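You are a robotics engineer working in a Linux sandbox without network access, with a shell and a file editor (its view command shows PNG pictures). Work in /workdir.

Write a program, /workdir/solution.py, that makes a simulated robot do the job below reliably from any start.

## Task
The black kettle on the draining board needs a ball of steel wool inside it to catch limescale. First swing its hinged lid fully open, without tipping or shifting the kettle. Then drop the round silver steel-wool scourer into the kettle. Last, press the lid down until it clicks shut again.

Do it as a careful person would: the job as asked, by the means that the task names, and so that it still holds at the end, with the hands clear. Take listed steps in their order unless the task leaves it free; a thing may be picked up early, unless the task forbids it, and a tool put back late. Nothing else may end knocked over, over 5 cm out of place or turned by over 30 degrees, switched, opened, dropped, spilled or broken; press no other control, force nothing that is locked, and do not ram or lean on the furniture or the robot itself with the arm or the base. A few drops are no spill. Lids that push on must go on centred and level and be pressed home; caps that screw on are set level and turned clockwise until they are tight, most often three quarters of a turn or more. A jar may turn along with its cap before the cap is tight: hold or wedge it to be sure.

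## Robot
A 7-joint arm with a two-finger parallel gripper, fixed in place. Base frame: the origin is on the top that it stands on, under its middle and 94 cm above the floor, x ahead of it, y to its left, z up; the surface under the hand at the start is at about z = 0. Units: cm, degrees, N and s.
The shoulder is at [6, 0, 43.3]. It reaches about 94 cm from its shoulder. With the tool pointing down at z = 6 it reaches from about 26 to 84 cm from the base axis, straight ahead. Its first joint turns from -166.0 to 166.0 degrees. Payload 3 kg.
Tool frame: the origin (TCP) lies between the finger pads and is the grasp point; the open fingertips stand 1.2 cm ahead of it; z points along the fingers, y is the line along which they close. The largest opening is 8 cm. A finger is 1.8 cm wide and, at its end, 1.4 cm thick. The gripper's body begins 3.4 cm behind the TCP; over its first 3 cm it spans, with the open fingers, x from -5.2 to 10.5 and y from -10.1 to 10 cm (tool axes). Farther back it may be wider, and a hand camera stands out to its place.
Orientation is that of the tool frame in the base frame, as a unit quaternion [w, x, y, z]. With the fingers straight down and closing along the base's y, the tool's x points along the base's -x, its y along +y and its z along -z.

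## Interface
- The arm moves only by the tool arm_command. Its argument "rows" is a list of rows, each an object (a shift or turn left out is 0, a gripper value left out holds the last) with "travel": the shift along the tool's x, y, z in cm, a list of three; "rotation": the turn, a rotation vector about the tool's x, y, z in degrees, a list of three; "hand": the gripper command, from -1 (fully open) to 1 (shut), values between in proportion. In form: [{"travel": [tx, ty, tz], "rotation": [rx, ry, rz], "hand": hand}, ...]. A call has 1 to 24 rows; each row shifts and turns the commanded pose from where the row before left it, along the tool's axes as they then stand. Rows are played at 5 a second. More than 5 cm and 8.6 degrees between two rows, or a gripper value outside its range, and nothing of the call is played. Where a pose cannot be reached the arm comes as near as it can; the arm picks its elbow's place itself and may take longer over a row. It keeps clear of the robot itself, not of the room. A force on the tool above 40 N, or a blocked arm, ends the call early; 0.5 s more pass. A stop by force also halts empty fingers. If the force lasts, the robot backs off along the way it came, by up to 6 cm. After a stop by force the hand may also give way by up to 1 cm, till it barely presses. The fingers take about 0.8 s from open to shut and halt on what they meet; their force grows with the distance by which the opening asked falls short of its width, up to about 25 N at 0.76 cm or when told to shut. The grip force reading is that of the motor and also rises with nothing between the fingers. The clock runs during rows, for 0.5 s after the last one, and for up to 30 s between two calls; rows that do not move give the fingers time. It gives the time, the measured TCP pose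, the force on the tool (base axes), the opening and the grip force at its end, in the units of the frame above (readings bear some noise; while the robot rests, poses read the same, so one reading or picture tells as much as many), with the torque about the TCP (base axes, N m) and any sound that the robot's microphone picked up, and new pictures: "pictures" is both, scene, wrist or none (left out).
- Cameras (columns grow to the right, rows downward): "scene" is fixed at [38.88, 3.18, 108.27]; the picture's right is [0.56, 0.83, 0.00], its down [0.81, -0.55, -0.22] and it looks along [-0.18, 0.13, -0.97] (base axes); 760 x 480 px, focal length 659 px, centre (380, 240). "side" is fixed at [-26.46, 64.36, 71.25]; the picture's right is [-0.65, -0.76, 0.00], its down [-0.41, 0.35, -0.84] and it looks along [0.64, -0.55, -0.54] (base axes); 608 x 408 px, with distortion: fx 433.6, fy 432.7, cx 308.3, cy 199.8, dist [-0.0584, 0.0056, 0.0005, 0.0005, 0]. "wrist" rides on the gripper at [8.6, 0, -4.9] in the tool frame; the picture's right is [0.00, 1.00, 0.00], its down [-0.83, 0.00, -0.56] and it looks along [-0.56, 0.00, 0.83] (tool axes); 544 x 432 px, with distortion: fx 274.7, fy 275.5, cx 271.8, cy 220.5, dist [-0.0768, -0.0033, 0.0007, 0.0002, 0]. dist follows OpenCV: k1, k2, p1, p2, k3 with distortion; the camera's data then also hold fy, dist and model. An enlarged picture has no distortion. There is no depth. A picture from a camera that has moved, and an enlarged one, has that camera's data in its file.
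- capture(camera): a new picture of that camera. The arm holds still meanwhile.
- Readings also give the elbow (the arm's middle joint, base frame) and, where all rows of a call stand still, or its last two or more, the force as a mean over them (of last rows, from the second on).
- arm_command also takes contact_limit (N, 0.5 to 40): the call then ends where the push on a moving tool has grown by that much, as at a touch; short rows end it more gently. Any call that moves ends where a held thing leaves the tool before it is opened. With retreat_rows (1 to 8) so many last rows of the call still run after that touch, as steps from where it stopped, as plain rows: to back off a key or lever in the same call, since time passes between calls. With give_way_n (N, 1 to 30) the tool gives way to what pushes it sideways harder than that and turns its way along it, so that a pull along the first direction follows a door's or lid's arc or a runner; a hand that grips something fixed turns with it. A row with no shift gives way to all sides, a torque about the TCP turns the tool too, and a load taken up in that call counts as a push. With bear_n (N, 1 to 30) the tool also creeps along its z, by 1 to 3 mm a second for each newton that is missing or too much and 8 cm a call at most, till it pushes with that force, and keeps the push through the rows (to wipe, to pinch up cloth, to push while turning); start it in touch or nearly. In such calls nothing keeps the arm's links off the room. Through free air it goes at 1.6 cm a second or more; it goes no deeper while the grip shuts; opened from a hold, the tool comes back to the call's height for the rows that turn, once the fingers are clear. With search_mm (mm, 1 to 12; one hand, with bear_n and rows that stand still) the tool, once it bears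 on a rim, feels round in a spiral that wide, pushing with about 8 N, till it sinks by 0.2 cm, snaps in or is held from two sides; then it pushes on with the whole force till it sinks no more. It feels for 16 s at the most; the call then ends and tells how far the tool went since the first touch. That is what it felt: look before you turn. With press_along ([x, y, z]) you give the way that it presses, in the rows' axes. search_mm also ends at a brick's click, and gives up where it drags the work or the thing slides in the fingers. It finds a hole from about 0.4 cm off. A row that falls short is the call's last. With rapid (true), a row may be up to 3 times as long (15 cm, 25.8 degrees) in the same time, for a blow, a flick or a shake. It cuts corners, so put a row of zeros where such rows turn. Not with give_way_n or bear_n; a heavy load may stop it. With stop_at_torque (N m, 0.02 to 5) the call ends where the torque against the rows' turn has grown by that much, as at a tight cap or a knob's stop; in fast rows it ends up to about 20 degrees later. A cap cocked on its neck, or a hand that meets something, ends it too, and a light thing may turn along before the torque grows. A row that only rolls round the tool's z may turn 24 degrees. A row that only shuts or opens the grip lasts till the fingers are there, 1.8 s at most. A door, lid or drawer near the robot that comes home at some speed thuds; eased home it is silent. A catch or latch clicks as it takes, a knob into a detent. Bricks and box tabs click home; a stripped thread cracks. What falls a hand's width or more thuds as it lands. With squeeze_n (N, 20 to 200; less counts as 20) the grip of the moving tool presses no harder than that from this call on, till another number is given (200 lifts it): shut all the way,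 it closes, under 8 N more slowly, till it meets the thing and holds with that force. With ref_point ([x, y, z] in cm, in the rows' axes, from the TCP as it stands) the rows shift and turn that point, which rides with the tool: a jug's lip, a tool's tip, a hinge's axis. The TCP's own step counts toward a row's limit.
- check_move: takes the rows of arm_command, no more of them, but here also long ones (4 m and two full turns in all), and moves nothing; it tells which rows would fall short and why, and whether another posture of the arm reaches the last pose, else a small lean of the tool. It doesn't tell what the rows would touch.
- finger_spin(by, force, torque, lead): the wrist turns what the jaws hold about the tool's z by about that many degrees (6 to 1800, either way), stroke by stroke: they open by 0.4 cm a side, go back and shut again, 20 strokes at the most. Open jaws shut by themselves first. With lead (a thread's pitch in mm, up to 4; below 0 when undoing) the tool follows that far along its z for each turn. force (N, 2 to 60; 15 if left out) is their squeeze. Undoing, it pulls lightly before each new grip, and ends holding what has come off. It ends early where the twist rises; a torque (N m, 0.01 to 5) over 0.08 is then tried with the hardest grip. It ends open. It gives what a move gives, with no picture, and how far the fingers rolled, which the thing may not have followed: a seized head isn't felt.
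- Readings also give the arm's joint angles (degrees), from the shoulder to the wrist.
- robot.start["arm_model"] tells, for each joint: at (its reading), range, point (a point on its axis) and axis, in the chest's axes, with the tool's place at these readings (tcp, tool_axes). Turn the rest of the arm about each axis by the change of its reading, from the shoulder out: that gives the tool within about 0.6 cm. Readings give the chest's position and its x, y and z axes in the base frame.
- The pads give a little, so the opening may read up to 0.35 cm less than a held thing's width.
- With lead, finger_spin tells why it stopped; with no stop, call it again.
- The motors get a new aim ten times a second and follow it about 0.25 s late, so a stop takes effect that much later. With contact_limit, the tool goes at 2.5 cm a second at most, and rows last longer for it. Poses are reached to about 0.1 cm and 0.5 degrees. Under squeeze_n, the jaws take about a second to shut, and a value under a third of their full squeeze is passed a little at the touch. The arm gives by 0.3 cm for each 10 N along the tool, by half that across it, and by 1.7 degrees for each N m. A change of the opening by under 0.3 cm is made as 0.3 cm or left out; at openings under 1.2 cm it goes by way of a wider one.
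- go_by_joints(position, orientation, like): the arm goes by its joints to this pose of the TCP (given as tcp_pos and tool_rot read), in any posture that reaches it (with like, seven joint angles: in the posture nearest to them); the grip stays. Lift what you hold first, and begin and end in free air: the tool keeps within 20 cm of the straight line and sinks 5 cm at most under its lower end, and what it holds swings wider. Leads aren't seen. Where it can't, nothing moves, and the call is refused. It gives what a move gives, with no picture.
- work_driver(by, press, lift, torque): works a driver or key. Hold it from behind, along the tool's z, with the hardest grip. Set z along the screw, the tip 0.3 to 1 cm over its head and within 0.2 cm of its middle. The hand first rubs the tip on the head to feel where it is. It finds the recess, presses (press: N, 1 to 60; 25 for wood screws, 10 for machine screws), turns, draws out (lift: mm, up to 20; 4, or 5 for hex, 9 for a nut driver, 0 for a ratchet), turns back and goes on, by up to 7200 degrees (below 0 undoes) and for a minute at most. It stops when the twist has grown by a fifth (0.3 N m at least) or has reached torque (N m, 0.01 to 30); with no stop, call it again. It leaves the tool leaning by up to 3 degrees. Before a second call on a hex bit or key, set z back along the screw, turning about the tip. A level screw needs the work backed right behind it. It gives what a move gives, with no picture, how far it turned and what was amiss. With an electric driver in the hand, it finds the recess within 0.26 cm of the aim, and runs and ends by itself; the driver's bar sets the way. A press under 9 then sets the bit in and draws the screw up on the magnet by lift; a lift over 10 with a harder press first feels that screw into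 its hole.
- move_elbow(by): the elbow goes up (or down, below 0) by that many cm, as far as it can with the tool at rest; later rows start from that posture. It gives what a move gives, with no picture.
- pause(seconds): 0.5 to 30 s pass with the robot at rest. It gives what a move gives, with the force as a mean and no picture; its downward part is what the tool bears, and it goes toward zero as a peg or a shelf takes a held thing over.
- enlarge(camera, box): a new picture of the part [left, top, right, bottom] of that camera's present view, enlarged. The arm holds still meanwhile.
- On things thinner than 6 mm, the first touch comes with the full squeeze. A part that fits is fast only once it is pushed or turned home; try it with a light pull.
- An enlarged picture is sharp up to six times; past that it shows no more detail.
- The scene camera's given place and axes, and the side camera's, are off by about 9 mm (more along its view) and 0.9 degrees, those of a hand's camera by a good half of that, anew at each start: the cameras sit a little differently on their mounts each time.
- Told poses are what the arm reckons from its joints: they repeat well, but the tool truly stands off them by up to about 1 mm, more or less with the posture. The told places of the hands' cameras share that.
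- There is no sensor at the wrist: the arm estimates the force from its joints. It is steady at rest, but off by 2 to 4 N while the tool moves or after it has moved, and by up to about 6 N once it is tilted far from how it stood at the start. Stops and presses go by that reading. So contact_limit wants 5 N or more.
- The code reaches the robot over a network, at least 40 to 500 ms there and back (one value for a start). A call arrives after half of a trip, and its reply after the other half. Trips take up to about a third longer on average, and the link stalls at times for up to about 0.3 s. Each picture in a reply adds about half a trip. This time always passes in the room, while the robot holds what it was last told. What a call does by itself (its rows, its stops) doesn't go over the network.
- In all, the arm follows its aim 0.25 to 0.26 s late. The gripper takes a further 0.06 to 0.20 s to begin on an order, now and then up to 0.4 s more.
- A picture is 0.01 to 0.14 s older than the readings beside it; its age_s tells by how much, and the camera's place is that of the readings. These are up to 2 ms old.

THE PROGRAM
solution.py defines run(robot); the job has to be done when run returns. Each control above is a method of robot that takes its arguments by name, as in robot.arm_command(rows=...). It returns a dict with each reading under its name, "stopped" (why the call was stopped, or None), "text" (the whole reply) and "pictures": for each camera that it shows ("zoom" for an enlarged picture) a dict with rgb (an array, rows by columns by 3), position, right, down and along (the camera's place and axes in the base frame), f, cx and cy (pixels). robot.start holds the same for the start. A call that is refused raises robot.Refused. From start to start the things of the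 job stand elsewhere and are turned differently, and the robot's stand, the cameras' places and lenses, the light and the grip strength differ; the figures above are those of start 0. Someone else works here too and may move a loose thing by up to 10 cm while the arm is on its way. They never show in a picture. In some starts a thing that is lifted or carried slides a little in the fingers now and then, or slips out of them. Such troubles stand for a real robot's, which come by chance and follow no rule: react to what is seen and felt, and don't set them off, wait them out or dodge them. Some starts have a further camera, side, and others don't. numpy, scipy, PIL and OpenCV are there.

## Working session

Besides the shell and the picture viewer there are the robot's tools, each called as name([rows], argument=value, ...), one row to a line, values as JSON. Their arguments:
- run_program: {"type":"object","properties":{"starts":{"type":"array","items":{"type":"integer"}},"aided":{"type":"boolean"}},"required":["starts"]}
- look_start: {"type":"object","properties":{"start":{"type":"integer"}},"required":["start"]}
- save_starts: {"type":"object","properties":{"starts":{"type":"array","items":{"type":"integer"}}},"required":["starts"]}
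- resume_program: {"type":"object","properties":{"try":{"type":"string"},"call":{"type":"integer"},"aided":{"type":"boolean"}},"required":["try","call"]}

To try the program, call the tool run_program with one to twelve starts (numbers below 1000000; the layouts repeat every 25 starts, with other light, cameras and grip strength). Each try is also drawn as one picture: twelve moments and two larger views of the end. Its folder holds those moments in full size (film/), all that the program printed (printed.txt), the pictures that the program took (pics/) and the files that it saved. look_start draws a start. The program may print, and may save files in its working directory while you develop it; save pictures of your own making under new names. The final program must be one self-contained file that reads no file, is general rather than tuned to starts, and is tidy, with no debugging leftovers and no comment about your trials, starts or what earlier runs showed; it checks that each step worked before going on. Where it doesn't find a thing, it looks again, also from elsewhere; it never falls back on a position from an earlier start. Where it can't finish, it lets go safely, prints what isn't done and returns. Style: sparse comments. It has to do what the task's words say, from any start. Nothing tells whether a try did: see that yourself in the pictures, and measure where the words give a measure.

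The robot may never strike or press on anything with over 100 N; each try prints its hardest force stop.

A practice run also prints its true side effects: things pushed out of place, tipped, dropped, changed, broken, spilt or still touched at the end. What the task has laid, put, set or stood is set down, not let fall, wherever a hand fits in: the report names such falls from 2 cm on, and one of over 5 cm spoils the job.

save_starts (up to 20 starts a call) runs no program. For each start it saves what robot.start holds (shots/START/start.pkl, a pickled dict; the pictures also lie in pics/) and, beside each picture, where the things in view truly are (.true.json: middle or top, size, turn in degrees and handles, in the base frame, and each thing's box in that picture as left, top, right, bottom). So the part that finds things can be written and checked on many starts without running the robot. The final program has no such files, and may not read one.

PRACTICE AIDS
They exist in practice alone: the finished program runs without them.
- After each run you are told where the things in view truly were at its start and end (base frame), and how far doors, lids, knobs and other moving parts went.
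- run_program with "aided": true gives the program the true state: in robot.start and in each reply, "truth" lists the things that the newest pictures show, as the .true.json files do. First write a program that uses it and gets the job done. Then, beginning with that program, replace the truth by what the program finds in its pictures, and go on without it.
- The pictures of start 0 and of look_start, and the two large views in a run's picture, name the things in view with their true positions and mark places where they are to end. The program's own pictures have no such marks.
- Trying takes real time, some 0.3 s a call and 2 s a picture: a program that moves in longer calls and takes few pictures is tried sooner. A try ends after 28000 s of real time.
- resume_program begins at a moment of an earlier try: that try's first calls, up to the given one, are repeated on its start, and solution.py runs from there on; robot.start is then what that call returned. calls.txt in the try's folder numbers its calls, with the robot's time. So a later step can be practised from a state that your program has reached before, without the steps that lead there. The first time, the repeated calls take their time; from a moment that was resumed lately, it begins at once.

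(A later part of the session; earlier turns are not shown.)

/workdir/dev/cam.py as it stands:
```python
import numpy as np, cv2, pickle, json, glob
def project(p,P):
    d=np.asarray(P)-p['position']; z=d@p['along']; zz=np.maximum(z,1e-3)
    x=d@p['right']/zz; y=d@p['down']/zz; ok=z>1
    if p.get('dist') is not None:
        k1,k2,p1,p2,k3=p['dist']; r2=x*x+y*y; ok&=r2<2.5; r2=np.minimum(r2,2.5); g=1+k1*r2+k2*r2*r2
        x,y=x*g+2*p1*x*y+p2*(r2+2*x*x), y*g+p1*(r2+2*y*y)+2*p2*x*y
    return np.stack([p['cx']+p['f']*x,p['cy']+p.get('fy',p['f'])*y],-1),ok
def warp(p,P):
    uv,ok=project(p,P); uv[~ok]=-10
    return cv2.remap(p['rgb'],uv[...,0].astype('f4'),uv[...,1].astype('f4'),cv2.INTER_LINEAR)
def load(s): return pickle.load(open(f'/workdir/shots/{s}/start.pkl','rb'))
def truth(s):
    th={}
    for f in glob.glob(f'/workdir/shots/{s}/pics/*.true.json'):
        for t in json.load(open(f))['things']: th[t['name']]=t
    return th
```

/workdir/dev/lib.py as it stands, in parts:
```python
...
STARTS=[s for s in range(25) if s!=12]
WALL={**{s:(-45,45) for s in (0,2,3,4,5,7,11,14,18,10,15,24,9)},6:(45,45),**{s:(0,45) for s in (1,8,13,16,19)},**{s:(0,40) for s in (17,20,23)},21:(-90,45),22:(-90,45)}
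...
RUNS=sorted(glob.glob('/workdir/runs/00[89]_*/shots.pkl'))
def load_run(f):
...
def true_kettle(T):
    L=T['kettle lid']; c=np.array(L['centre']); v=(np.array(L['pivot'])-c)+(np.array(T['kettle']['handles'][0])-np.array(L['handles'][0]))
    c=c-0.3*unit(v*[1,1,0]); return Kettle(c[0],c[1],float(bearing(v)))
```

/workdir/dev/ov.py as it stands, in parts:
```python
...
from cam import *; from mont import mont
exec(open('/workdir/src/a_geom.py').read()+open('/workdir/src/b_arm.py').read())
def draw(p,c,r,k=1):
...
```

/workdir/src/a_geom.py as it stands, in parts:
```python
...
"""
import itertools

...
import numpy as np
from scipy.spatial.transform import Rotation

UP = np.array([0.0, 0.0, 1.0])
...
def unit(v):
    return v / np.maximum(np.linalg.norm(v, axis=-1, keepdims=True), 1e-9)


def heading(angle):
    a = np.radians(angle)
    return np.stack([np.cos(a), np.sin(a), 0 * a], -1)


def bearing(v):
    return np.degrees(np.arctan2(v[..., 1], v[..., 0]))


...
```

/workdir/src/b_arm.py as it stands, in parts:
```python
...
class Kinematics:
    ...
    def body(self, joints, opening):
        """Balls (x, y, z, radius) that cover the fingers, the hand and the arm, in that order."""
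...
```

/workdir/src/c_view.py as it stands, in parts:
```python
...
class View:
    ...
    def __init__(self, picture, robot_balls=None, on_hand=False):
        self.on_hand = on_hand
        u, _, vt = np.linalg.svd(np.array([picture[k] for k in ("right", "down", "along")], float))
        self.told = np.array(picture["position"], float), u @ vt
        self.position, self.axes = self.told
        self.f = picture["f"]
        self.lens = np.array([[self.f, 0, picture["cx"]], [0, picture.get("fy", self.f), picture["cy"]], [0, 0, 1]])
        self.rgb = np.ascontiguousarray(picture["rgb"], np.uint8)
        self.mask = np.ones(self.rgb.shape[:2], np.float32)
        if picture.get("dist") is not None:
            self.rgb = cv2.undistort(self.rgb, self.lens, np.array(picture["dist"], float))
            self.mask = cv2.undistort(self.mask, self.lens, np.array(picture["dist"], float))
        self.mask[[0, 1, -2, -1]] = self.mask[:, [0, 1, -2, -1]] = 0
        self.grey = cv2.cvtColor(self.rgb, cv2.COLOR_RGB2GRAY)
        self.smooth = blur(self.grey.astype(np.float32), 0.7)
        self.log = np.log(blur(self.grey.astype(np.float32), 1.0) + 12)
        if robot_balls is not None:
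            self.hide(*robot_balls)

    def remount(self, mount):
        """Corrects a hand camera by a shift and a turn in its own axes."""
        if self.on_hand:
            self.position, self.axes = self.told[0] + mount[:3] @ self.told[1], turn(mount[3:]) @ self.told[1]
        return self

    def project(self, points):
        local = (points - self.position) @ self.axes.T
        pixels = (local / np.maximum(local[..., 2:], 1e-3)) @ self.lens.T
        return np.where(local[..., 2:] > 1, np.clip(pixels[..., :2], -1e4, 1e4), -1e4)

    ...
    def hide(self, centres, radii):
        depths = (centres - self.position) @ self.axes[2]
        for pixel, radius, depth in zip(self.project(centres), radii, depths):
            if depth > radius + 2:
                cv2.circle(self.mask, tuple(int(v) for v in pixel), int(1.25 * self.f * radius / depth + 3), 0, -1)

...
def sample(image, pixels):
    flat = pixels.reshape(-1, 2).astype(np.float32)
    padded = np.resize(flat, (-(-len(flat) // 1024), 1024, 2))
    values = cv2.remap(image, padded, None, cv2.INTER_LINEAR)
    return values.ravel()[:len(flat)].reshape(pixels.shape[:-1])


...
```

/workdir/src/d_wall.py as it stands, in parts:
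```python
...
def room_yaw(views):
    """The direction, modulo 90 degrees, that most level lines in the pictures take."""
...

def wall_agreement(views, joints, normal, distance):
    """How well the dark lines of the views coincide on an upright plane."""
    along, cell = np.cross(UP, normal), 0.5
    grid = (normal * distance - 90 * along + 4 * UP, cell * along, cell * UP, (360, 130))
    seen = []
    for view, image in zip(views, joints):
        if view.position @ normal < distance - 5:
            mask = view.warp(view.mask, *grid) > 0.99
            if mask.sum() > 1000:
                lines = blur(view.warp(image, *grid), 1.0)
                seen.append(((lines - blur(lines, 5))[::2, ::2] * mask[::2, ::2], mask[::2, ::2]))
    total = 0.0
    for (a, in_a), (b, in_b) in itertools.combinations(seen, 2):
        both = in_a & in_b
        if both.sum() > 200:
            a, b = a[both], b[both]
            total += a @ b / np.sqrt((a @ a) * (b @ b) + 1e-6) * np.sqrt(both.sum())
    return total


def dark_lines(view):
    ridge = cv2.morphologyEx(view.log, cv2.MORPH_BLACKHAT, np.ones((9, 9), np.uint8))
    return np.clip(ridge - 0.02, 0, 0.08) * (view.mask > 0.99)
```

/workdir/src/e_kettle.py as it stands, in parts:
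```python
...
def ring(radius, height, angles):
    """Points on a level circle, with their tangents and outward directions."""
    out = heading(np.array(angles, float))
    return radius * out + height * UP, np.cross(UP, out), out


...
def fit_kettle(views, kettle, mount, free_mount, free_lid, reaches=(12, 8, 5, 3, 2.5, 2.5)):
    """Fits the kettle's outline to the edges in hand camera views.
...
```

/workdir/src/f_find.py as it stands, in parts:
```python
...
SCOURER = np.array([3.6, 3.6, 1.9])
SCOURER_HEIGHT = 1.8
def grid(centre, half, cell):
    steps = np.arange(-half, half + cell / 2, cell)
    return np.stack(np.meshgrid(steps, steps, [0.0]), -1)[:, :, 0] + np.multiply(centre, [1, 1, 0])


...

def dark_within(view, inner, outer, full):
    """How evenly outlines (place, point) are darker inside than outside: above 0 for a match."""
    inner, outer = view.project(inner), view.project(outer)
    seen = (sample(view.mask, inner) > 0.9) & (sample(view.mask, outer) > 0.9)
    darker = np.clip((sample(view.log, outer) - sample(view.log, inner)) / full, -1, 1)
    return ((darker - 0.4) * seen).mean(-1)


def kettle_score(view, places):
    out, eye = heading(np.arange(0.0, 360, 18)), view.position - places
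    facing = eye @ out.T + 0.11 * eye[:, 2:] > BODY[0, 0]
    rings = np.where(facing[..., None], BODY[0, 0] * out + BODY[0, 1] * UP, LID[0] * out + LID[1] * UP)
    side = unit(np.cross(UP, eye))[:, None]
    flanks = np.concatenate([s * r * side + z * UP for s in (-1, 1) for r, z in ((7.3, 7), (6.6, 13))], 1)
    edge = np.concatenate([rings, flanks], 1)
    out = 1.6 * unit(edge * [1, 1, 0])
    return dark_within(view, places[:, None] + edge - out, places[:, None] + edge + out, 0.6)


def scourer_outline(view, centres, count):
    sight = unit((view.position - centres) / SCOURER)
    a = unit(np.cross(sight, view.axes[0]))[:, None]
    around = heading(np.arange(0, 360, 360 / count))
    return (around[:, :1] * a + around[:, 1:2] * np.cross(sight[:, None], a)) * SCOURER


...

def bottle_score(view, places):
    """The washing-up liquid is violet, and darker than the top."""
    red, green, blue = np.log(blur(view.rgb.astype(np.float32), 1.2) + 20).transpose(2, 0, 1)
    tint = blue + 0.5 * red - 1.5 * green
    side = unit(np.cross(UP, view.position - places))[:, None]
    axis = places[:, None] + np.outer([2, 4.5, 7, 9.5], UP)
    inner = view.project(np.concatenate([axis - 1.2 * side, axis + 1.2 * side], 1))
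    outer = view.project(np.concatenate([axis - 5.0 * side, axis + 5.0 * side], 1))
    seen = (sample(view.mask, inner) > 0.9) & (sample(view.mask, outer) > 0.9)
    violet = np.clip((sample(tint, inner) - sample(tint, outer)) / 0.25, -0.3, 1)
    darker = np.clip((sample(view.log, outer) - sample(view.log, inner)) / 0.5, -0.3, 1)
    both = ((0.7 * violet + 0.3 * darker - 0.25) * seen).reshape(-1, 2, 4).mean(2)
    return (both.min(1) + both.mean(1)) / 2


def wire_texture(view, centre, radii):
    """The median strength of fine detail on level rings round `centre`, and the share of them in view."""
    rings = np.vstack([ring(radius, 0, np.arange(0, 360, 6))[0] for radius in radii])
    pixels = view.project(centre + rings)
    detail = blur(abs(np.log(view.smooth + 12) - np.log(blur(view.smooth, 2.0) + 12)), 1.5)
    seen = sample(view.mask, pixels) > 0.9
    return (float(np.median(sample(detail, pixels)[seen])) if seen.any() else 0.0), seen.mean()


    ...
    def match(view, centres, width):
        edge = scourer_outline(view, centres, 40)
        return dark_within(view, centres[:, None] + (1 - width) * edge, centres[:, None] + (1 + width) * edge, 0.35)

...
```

View /workdir/pics/a.png

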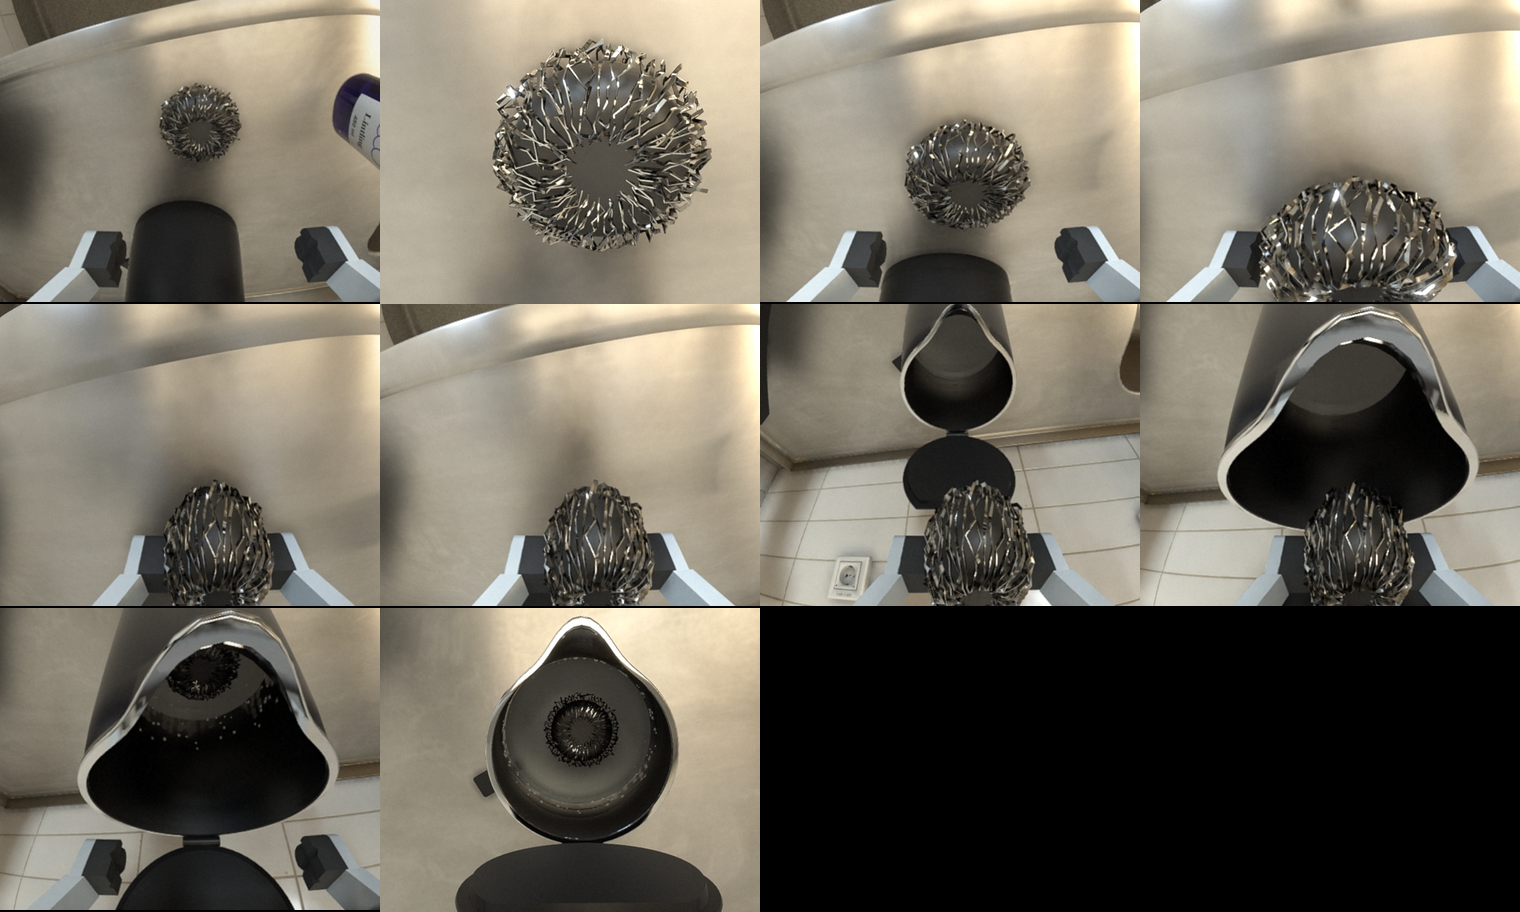

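```bash
cd /workdir; python3 - <<'E'
p='src/c_view.py'; s=open(p).read()
s=s.replace("""        if robot_balls is not None:
            self.hide(*robot_balls)
""","""        self.texture = np.sqrt(np.maximum(cv2.cornerMinEigenVal(np.log(self.smooth + 12), 7), 0))
        if robot_balls is not None:
            self.hide(*robot_balls)
""")
open(p,'w').write(s)
p='src/f_find.py'; s=open(p).read()
a=s.index('def dark_within'); b=s.index('def kettle_score')
s=s[:a]+'''def dark_within(view, image, inner, outer, full):
    """How evenly outlines (place, point) are darker inside than outside: above 0 for a match."""
    inner, outer = view.project(inner), view.project(outer)
    seen = (sample(view.mask, inner) > 0.9) & (sample(view.mask, outer) > 0.9)
    darker = np.clip((sample(image, outer) - sample(image, inner)) / full, -1, 1)
    return ((darker - 0.4) * seen).mean(-1)


'''+s[b:]
s=s.replace("dark_within(view, places[:, None] + edge - out","dark_within(view, view.log, places[:, None] + edge - out")
a=s.index('def scourer_outline'); b=s.index('def bottle_score')
s=s[:a]+'''def scourer_match(view, centres, width=0.25, count=16):
    """The scourer is darker and more finely patterned than what lies round it."""
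    sight = unit((view.position - centres) / SCOURER)
    across = unit(np.cross(sight, view.axes[0]))[:, None]
    around = heading(np.arange(0, 360, 360 / count))
    edge = (around[:, :1] * across + around[:, 1:2] * np.cross(sight[:, None], across)) * SCOURER
    image = view.log - TW[0] * np.minimum(view.texture, TW[1])
    return dark_within(view, image, centres[:, None] + (1 - width) * edge, centres[:, None] + (1 + width) * edge, TW[2])


def scourer_score(view, places):
    return scourer_match(view, places + SCOURER_HEIGHT * UP)


TW=[15,0.05,0.7]
'''+s[b:]
a=s.index('def wire_texture')
s=s[:a]+'''def wire_texture(view, centre):
    """The median strength of fine pattern on the top of a scourer at `centre`."""
    pixels = view.project(centre + np.vstack([ring(radius, 1.0, np.arange(0, 360, 10))[0] for radius in (1.8, 2.3, 2.8)]))
    return float(np.median(sample(view.texture, pixels) * (sample(view.mask, pixels) > 0.9)))


def fit_scourer(views, guess, half, heights=(0.0,)):
    """The middle of the scourer near `guess`, and how well the worst of the views bears it out."""
    best = np.array(guess, float)
    for span, cell, levels, widths in ((half, 0.5, heights, (0.25,)), (0.8, 0.1, (0.0,), (0.1, 0.18, 0.28))):
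        centres = np.vstack([grid(best, span, cell).reshape(-1, 3) + (best[2] + z) * UP for z in levels])
        scores = np.mean([scourer_match(view, centres, width, 32) for view in views for width in widths], 0)
        best = centres[scores >= scores.max() - 0.02].mean(0)
    return best, min(scourer_match(view, best[None])[0] for view in views), min(wire_texture(view, best) for view in views)
'''
open(p,'w').write(s)
E
cat > dev/t_fine.py <<'E'
from lib import *
D=[]
for f in RUNS:
    s,A,T,K=load_run(f); V=[v for v in A if v.tag=='kettle']; k0=true_kettle(T)
    k,m,sh=fit_kettle(V,k0,np.zeros(6),1,0); [v.remount(m) for v in A]; D.append((s,A,T))
for tw in ([0,.05,.35],[15,.05,.7],[30,.03,.9],[30,.05,1.2],[60,.02,1.2]):
    TW[:]=tw; print(tw)
    for tag in ('sfar','scourer'):
        R=[];B=[];Z=[]
        for s,A,T in D:
            c=np.array(T['steel scourer']['centre']); V=[v for v in A if v.tag==tag]
            if len(V)<2: continue
            for v in V:
                b,q,t=fit_scourer([v],c+[1,1,0],3); R.append((np.linalg.norm(b-c),q,t))
            b,q,t=fit_scourer(V,c+[1,1,0],3,np.arange(-4,4.1,1)); Z.append(b[2]-c[2])
            if 'washing-up liquid bottle' in T:
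                bb=np.array(T['washing-up liquid bottle']['centre']); bb[2]=1.8; B.append(fit_scourer(V,bb,3)[1:])
        R=np.array(R); print(' ',tag,'err',np.sort(R[:,0])[[11,-3,-2,-1]].round(2),'q',np.sort(R[:,1])[:3].round(2),'tex',np.sort(R[:,2])[[0,1,11]].round(3),'z',np.sort(np.abs(Z))[[5,-2,-1]].round(1),'B',np.max(B,0).round(3))
E
cd dev; time python3 t_fine.py
```

```text
[0, 0.05, 0.35]
  sfar err [0.21 1.85 2.68 3.28] q [0.   0.22 0.3 ] tex [0.    0.071 0.111] z [0.7 1.9 2. ] B [0.08  0.034]
  scourer err [0.16 0.33 0.54 0.67] q [0.42 0.44 0.46] tex [0.079 0.089 0.132] z [0.4 0.7 1.5] B [0.299 0.027]
[15, 0.05, 0.7]
  sfar err [0.19 2.38 2.95 3.87] q [0.   0.22 0.27] tex [0.    0.071 0.109] z [1.  2.1 2.3] B [0.154 0.034]
  scourer err [0.15 0.36 0.55 0.59] q [0.49 0.55 0.57] tex [0.081 0.093 0.125] z [0.6 1.1 2.3] B [0.296 0.028]
[30, 0.03, 0.9]
  sfar err [0.28 2.32 2.98 3.86] q [0.   0.14 0.21] tex [0.    0.07  0.107] z [1.  2.6 2.8] B [0.125 0.034]
  scourer err [0.2  0.38 0.5  0.52] q [0.29 0.42 0.52] tex [0.078 0.098 0.128] z [0.8 1.3 2.7] B [0.299 0.027]
[30, 0.05, 1.2]
  sfar err [0.2  2.31 3.05 3.91] q [0.   0.2  0.23] tex [0.    0.071 0.108] z [0.7 2.3 3.3] B [0.117 0.034]
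  scourer err [0.15 0.28 0.4  0.56] q [0.42 0.53 0.58] tex [0.078 0.1   0.13 ] z [0.8 1.2 2.7] B [0.339 0.026]
[60, 0.02, 1.2]
  sfar err [0.33 2.25 2.93 3.82] q [0.03 0.06 0.07] tex [0.    0.072 0.109] z [0.5 3.  3. ] B [0.112 0.034]
  scourer err [0.2  0.38 0.52 0.68] q [0.2  0.2  0.32] tex [0.079 0.101 0.133] z [1.  1.2 2.7] B [0.28  0.026]
real	0m11.805s
user	0m11.253s
sys	0m1.158s
```

```bash
cd /workdir/dev; python3 - <<'E'
from lib import *
TT={s:truth(s) for s in STARTS}
for f in RUNS:
    d=pickle.load(open(f,'rb')); s=int(f.split('start')[1].split('/')[0]); TT[s%25].update(d['shots'][-1]['truth'])
for s,T in TT.items():
    n=heading(float(WALL[s][0])); a=np.cross(UP,n); k=true_kettle(T); u=lambda p:round(float(np.dot(p,a)),1); v=lambda p:round(float(WALL[s][1]-np.dot(p,n)),1)
    side=u(T['kitchen light switch']['centre'])-66.5 if 'kitchen light switch' in T else (u(T['tap lever']['pivot'])-113.9 if 'tap lever' in T else None)
    d=load(s); K=Kinematics(d); c,r=K.body(np.array([d['joint angles']]),8)
    print(s,WALL[s],'side',side and round(side,1),'kettle',u(k.origin),v(k.origin),'sc',u(T['steel scourer']['centre']),v(T['steel scourer']['centre']),'hand',u(d['tcp_pos']),v(d['tcp_pos']),round(d['tcp_pos'][2]),'body',round((c[0]@a-r).min()),round((c[0]@n+r).max(),1))
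E
sed -i 's/for tw in .*/for tw in ([30,.05,1.2],[10,.1,.9],[15,.1,1.2],[15,.08,1.5],[20,.07,1.2]):/' t_fine.py; python3 t_fine.py
```

```text
0 (-45, 45) side -27.4 kettle 32.5 26.3 sc 50.5 54.3 hand 52.9 35.7 51 body -8 18.4
1 (0, 45) side None kettle 31.9 20.0 sc 45.4 49.8 hand 48.4 48.2 51 body -13 17.8
2 (-45, 45) side -27.4 kettle 42.5 31.0 sc 47.2 49.8 hand 43.2 42.0 41 body -15 17.2
3 (-45, 45) side -27.4 kettle 35.3 16.4 sc 45.5 52.7 hand 39.8 25.4 45 body -14 28.7
4 (-45, 45) side None kettle 40.7 20.0 sc 36.0 58.4 hand 48.9 63.3 49 body -7 16.7
5 (-45, 45) side -27.4 kettle 26.8 14.2 sc 31.1 53.9 hand 38.1 11.2 47 body -9 43.0
6 (45, 45) side -67.4 kettle -28.3 19.0 sc 3.5 9.9 hand -27.6 16.3 50 body -37 37.8
7 (-45, 45) side -27.4 kettle 52.9 12.5 sc 42.7 40.8 hand 22.3 10.6 47 body -17 43.5
8 (0, 45) side -27.4 kettle 28.0 22.6 sc 41.1 44.4 hand 38.4 29.8 51 body -20 20.2
9 (-45, 45) side -67.4 kettle -19.7 20.8 sc -0.9 4.8 hand -49.1 21.4 44 body -58 33.1
10 (-45, 45) side -57.4 kettle -12.4 11.8 sc 28.0 18.8 hand 6.3 12.0 47 body -11 42.1
11 (-45, 45) side -27.4 kettle 33.7 22.2 sc 51.9 52.1 hand 21.8 10.3 42 body -15 43.9
13 (0, 45) side -27.4 kettle 21.7 9.9 sc 29.5 42.4 hand 4.3 11.7 43 body -13 38.3
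14 (-45, 45) side -27.4 kettle 28.8 15.3 sc 62.1 53.3 hand 9.1 12.7 44 body -25 41.4
15 (-45, 45) side -57.4 kettle -21.6 22.6 sc 14.3 10.1 hand 8.1 12.4 46 body -12 41.7
16 (0, 45) side -27.4 kettle 24.2 22.3 sc 38.2 22.6 hand 36.3 5.9 43 body -11 44.0
17 (0, 40) side -22.4 kettle 33.2 16.6 sc 61.8 28.6 hand 40.4 43.0 43 body -18 18.5
18 (-45, 45) side -27.4 kettle 54.8 15.1 sc 62.6 54.2 hand 47.6 35.6 42 body -11 18.6
19 (0, 45) side -27.4 kettle 18.1 16.1 sc 34.9 36.8 hand 19.1 8.6 43 body -16 41.4
20 (0, 40) side -22.4 kettle 40.0 27.5 sc 52.5 12.5 hand 46.0 23.5 42 body -12 21.5
21 (-90, 45) side -37.4 kettle 7.8 14.4 sc 28.0 54.0 hand 1.7 11.5 49 body -10 43.9
22 (-90, 45) side -37.4 kettle 7.6 10.8 sc 53.6 49.4 hand 5.2 11.8 42 body -7 43.5
23 (0, 40) side -22.4 kettle 43.9 22.3 sc 62.2 39.2 hand 39.9 16.7 47 body -15 28.4
24 (-45, 45) side -57.4 kettle -18.2 25.6 sc 38.0 36.0 hand -15.1 15.0 45 body -24 39.1
[30, 0.05, 1.2]
  sfar err [0.2  2.31 3.05 3.91] q [0.   0.2  0.23] tex [0.    0.071 0.108] z [0.7 2.3 3.3] B [0.117 0.034]
  scourer err [0.15 0.28 0.4  0.56] q [0.42 0.53 0.58] tex [0.078 0.1   0.13 ] z [0.8 1.2 2.7] B [0.339 0.026]
[10, 0.1, 0.9]
  sfar err [0.15 1.95 2.97 3.8 ] q [0.04 0.22 0.4 ] tex [0.    0.07  0.113] z [0.6 2.  2. ] B [0.051 0.033]
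  scourer err [0.12 0.22 0.32 0.36] q [0.55 0.55 0.58] tex [0.078 0.097 0.129] z [0.6 0.9 2.3] B [0.235 0.027]
[15, 0.1, 1.2]
  sfar err [0.16 1.94 2.95 3.85] q [0.   0.22 0.39] tex [0.    0.069 0.113] z [0.6 2.  2.5] B [0.01  0.033]
  scourer err [0.12 0.21 0.27 0.28] q [0.56 0.56 0.58] tex [0.08  0.097 0.13 ] z [0.7 0.9 2.1] B [0.246 0.028]
[15, 0.08, 1.5]
  sfar err [0.15 2.01 2.93 3.78] q [0.   0.2  0.23] tex [0.    0.07  0.114] z [0.8 2.3 2.6] B [0.    0.034]
  scourer err [0.11 0.22 0.25 0.28] q [0.44 0.47 0.52] tex [0.078 0.097 0.129] z [0.6 1.  2. ] B [0.209 0.028]
[20, 0.07, 1.2]
  sfar err [0.19 2.15 3.01 3.86] q [0.   0.2  0.28] tex [0.    0.07  0.112] z [1.  1.9 2.7] B [0.044 0.034]
  scourer err [0.15 0.28 0.36 0.39] q [0.52 0.54 0.59] tex [0.077 0.099 0.128] z [0.8 1.  2.4] B [0.284 0.028]
```

```bash
cd /workdir; python3 - <<'E'
p='src/f_find.py'; s=open(p).read()
s=s.replace("TW=[15,0.05,0.7]\n","").replace("TW[0]","15").replace("TW[1]","0.1").replace("TW[2]","1.2")
open(p,'w').write(s)
p='src/d_wall.py'; s=open(p).read()
s+='''

def find_walls(views):
    """For each of the room's four directions: its normal, the likeliest distance of a wall and how clearly it shows."""
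    yaw, lines, distances = room_yaw(views), [dark_lines(view) for view in views], np.arange(20.0, 80)
    walls = []
    for normal in heading(yaw + np.arange(0, 360, 90)):
        agreement = np.array([wall_agreement(views, lines, normal, d) for d in distances])
        relief = agreement - median_filter(agreement, 15, mode="nearest")
        k = 1 + np.argmax(relief[1:-1])
        weights = np.maximum(relief[k - 1:k + 2], 1e-6) ** 2
        walls.append((normal, weights @ distances[k - 1:k + 2] / weights.sum(), relief[k]))
    return walls
'''
s=s.replace("def wall_agreement(views, joints,","def wall_agreement(views, images,").replace("zip(views, joints)","zip(views, images)")
open(p,'w').write(s)
p='src/a_geom.py'; s=open(p).read()
s=s.replace("from scipy.spatial","from scipy.ndimage import median_filter\nfrom scipy.spatial").replace("import itertools","import copy\nimport itertools")
open(p,'w').write(s)
E
cat > dev/t_wall.py <<'E'
from lib import *
import time
for f in RUNS:
    s,A,T,K=load_run(f); out=[]
    for i,sel in enumerate((lambda v:v.tag in('start','first') and v.cam=='wrist', lambda v:v.cam=='wrist' and v.tag in('start','first','kfar','kettle'))):
        if i: k,m,sh=fit_kettle([v for v in A if v.tag=='kettle'],true_kettle(T),np.zeros(6),1,0); [v.remount(m) for v in A]
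        V=[v for v in A if sel(v)]; t=time.time(); W=sorted(find_walls(V),key=lambda w:-w[2])
        out.append(' '.join(f'{bearing(n):.1f}/{d:.1f}/{r:.0f}' for n,d,r in W[:3])+f' t{time.time()-t:.1f}')
    print(s,WALL[s%25],' | '.join(out))
E
cd dev; python3 t_wall.py
```

```text
22 (-90, 45) -90.8/44.1/68 -0.8/49.2/4 89.2/35.6/1 t0.6 | -90.2/44.4/359 -0.2/48.1/34 89.8/42.5/9 t1.5
6 (45, 45) 45.8/28.2/29 -44.3/27.3/17 135.8/21.0/0 t0.6 | 45.5/44.4/447 -44.5/67.2/81 135.5/21.0/0 t1.4
9 (-45, 45) -45.5/44.9/53 -135.5/66.6/33 44.5/35.4/3 t0.6 | -45.2/44.9/333 -135.2/66.4/79 44.8/50.5/10 t1.5
25 (-45, 45) -44.5/43.2/27 45.5/36.2/8 135.5/21.0/0 t0.5 | -44.8/45.0/310 45.2/36.2/51 135.2/28.0/0 t1.3
28 (-45, 45) -45.0/45.0/49 45.0/32.4/6 135.0/21.0/0 t0.5 | -45.0/44.7/269 45.0/38.0/79 135.0/21.0/0 t1.3
32 (-45, 45) -45.5/44.2/20 44.5/48.2/11 134.5/21.0/0 t0.5 | -45.2/44.7/296 44.8/50.3/45 134.8/26.8/10 t1.2
35 (-45, 45) -45.5/45.0/49 -135.5/23.9/5 44.5/34.4/3 t0.5 | -45.0/44.9/364 -135.0/24.2/37 45.0/39.6/16 t1.4
38 (0, 45) 0.8/45.2/50 90.8/40.0/5 -89.3/25.7/1 t0.5 | 0.0/44.3/342 90.0/25.8/170 -90.0/26.6/30 t1.4
41 (0, 45) 0.2/45.0/27 90.2/55.0/25 -89.8/26.5/1 t0.5 | 0.0/44.9/360 90.0/40.0/83 -90.0/25.1/21 t1.3
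42 (0, 40) -0.2/39.0/38 89.8/60.4/20 -90.2/28.0/0 t0.5 | -0.2/39.8/394 89.8/60.1/84 -90.2/31.0/2 t1.3
43 (-45, 45) -45.0/45.1/11 45.0/35.5/11 135.0/25.4/3 t0.5 | -45.0/44.9/343 45.0/55.0/31 135.0/23.1/2 t1.2
44 (0, 45) 0.2/45.8/69 90.2/29.7/4 -89.8/24.0/1 t0.5 | -0.2/44.9/453 89.8/25.6/108 -90.2/22.9/13 t1.4
49 (-45, 45) -44.3/44.1/52 -134.3/65.3/6 45.8/24.6/2 t0.6 | -44.5/44.2/384 -134.5/56.9/116 45.5/23.7/10 t1.5
```

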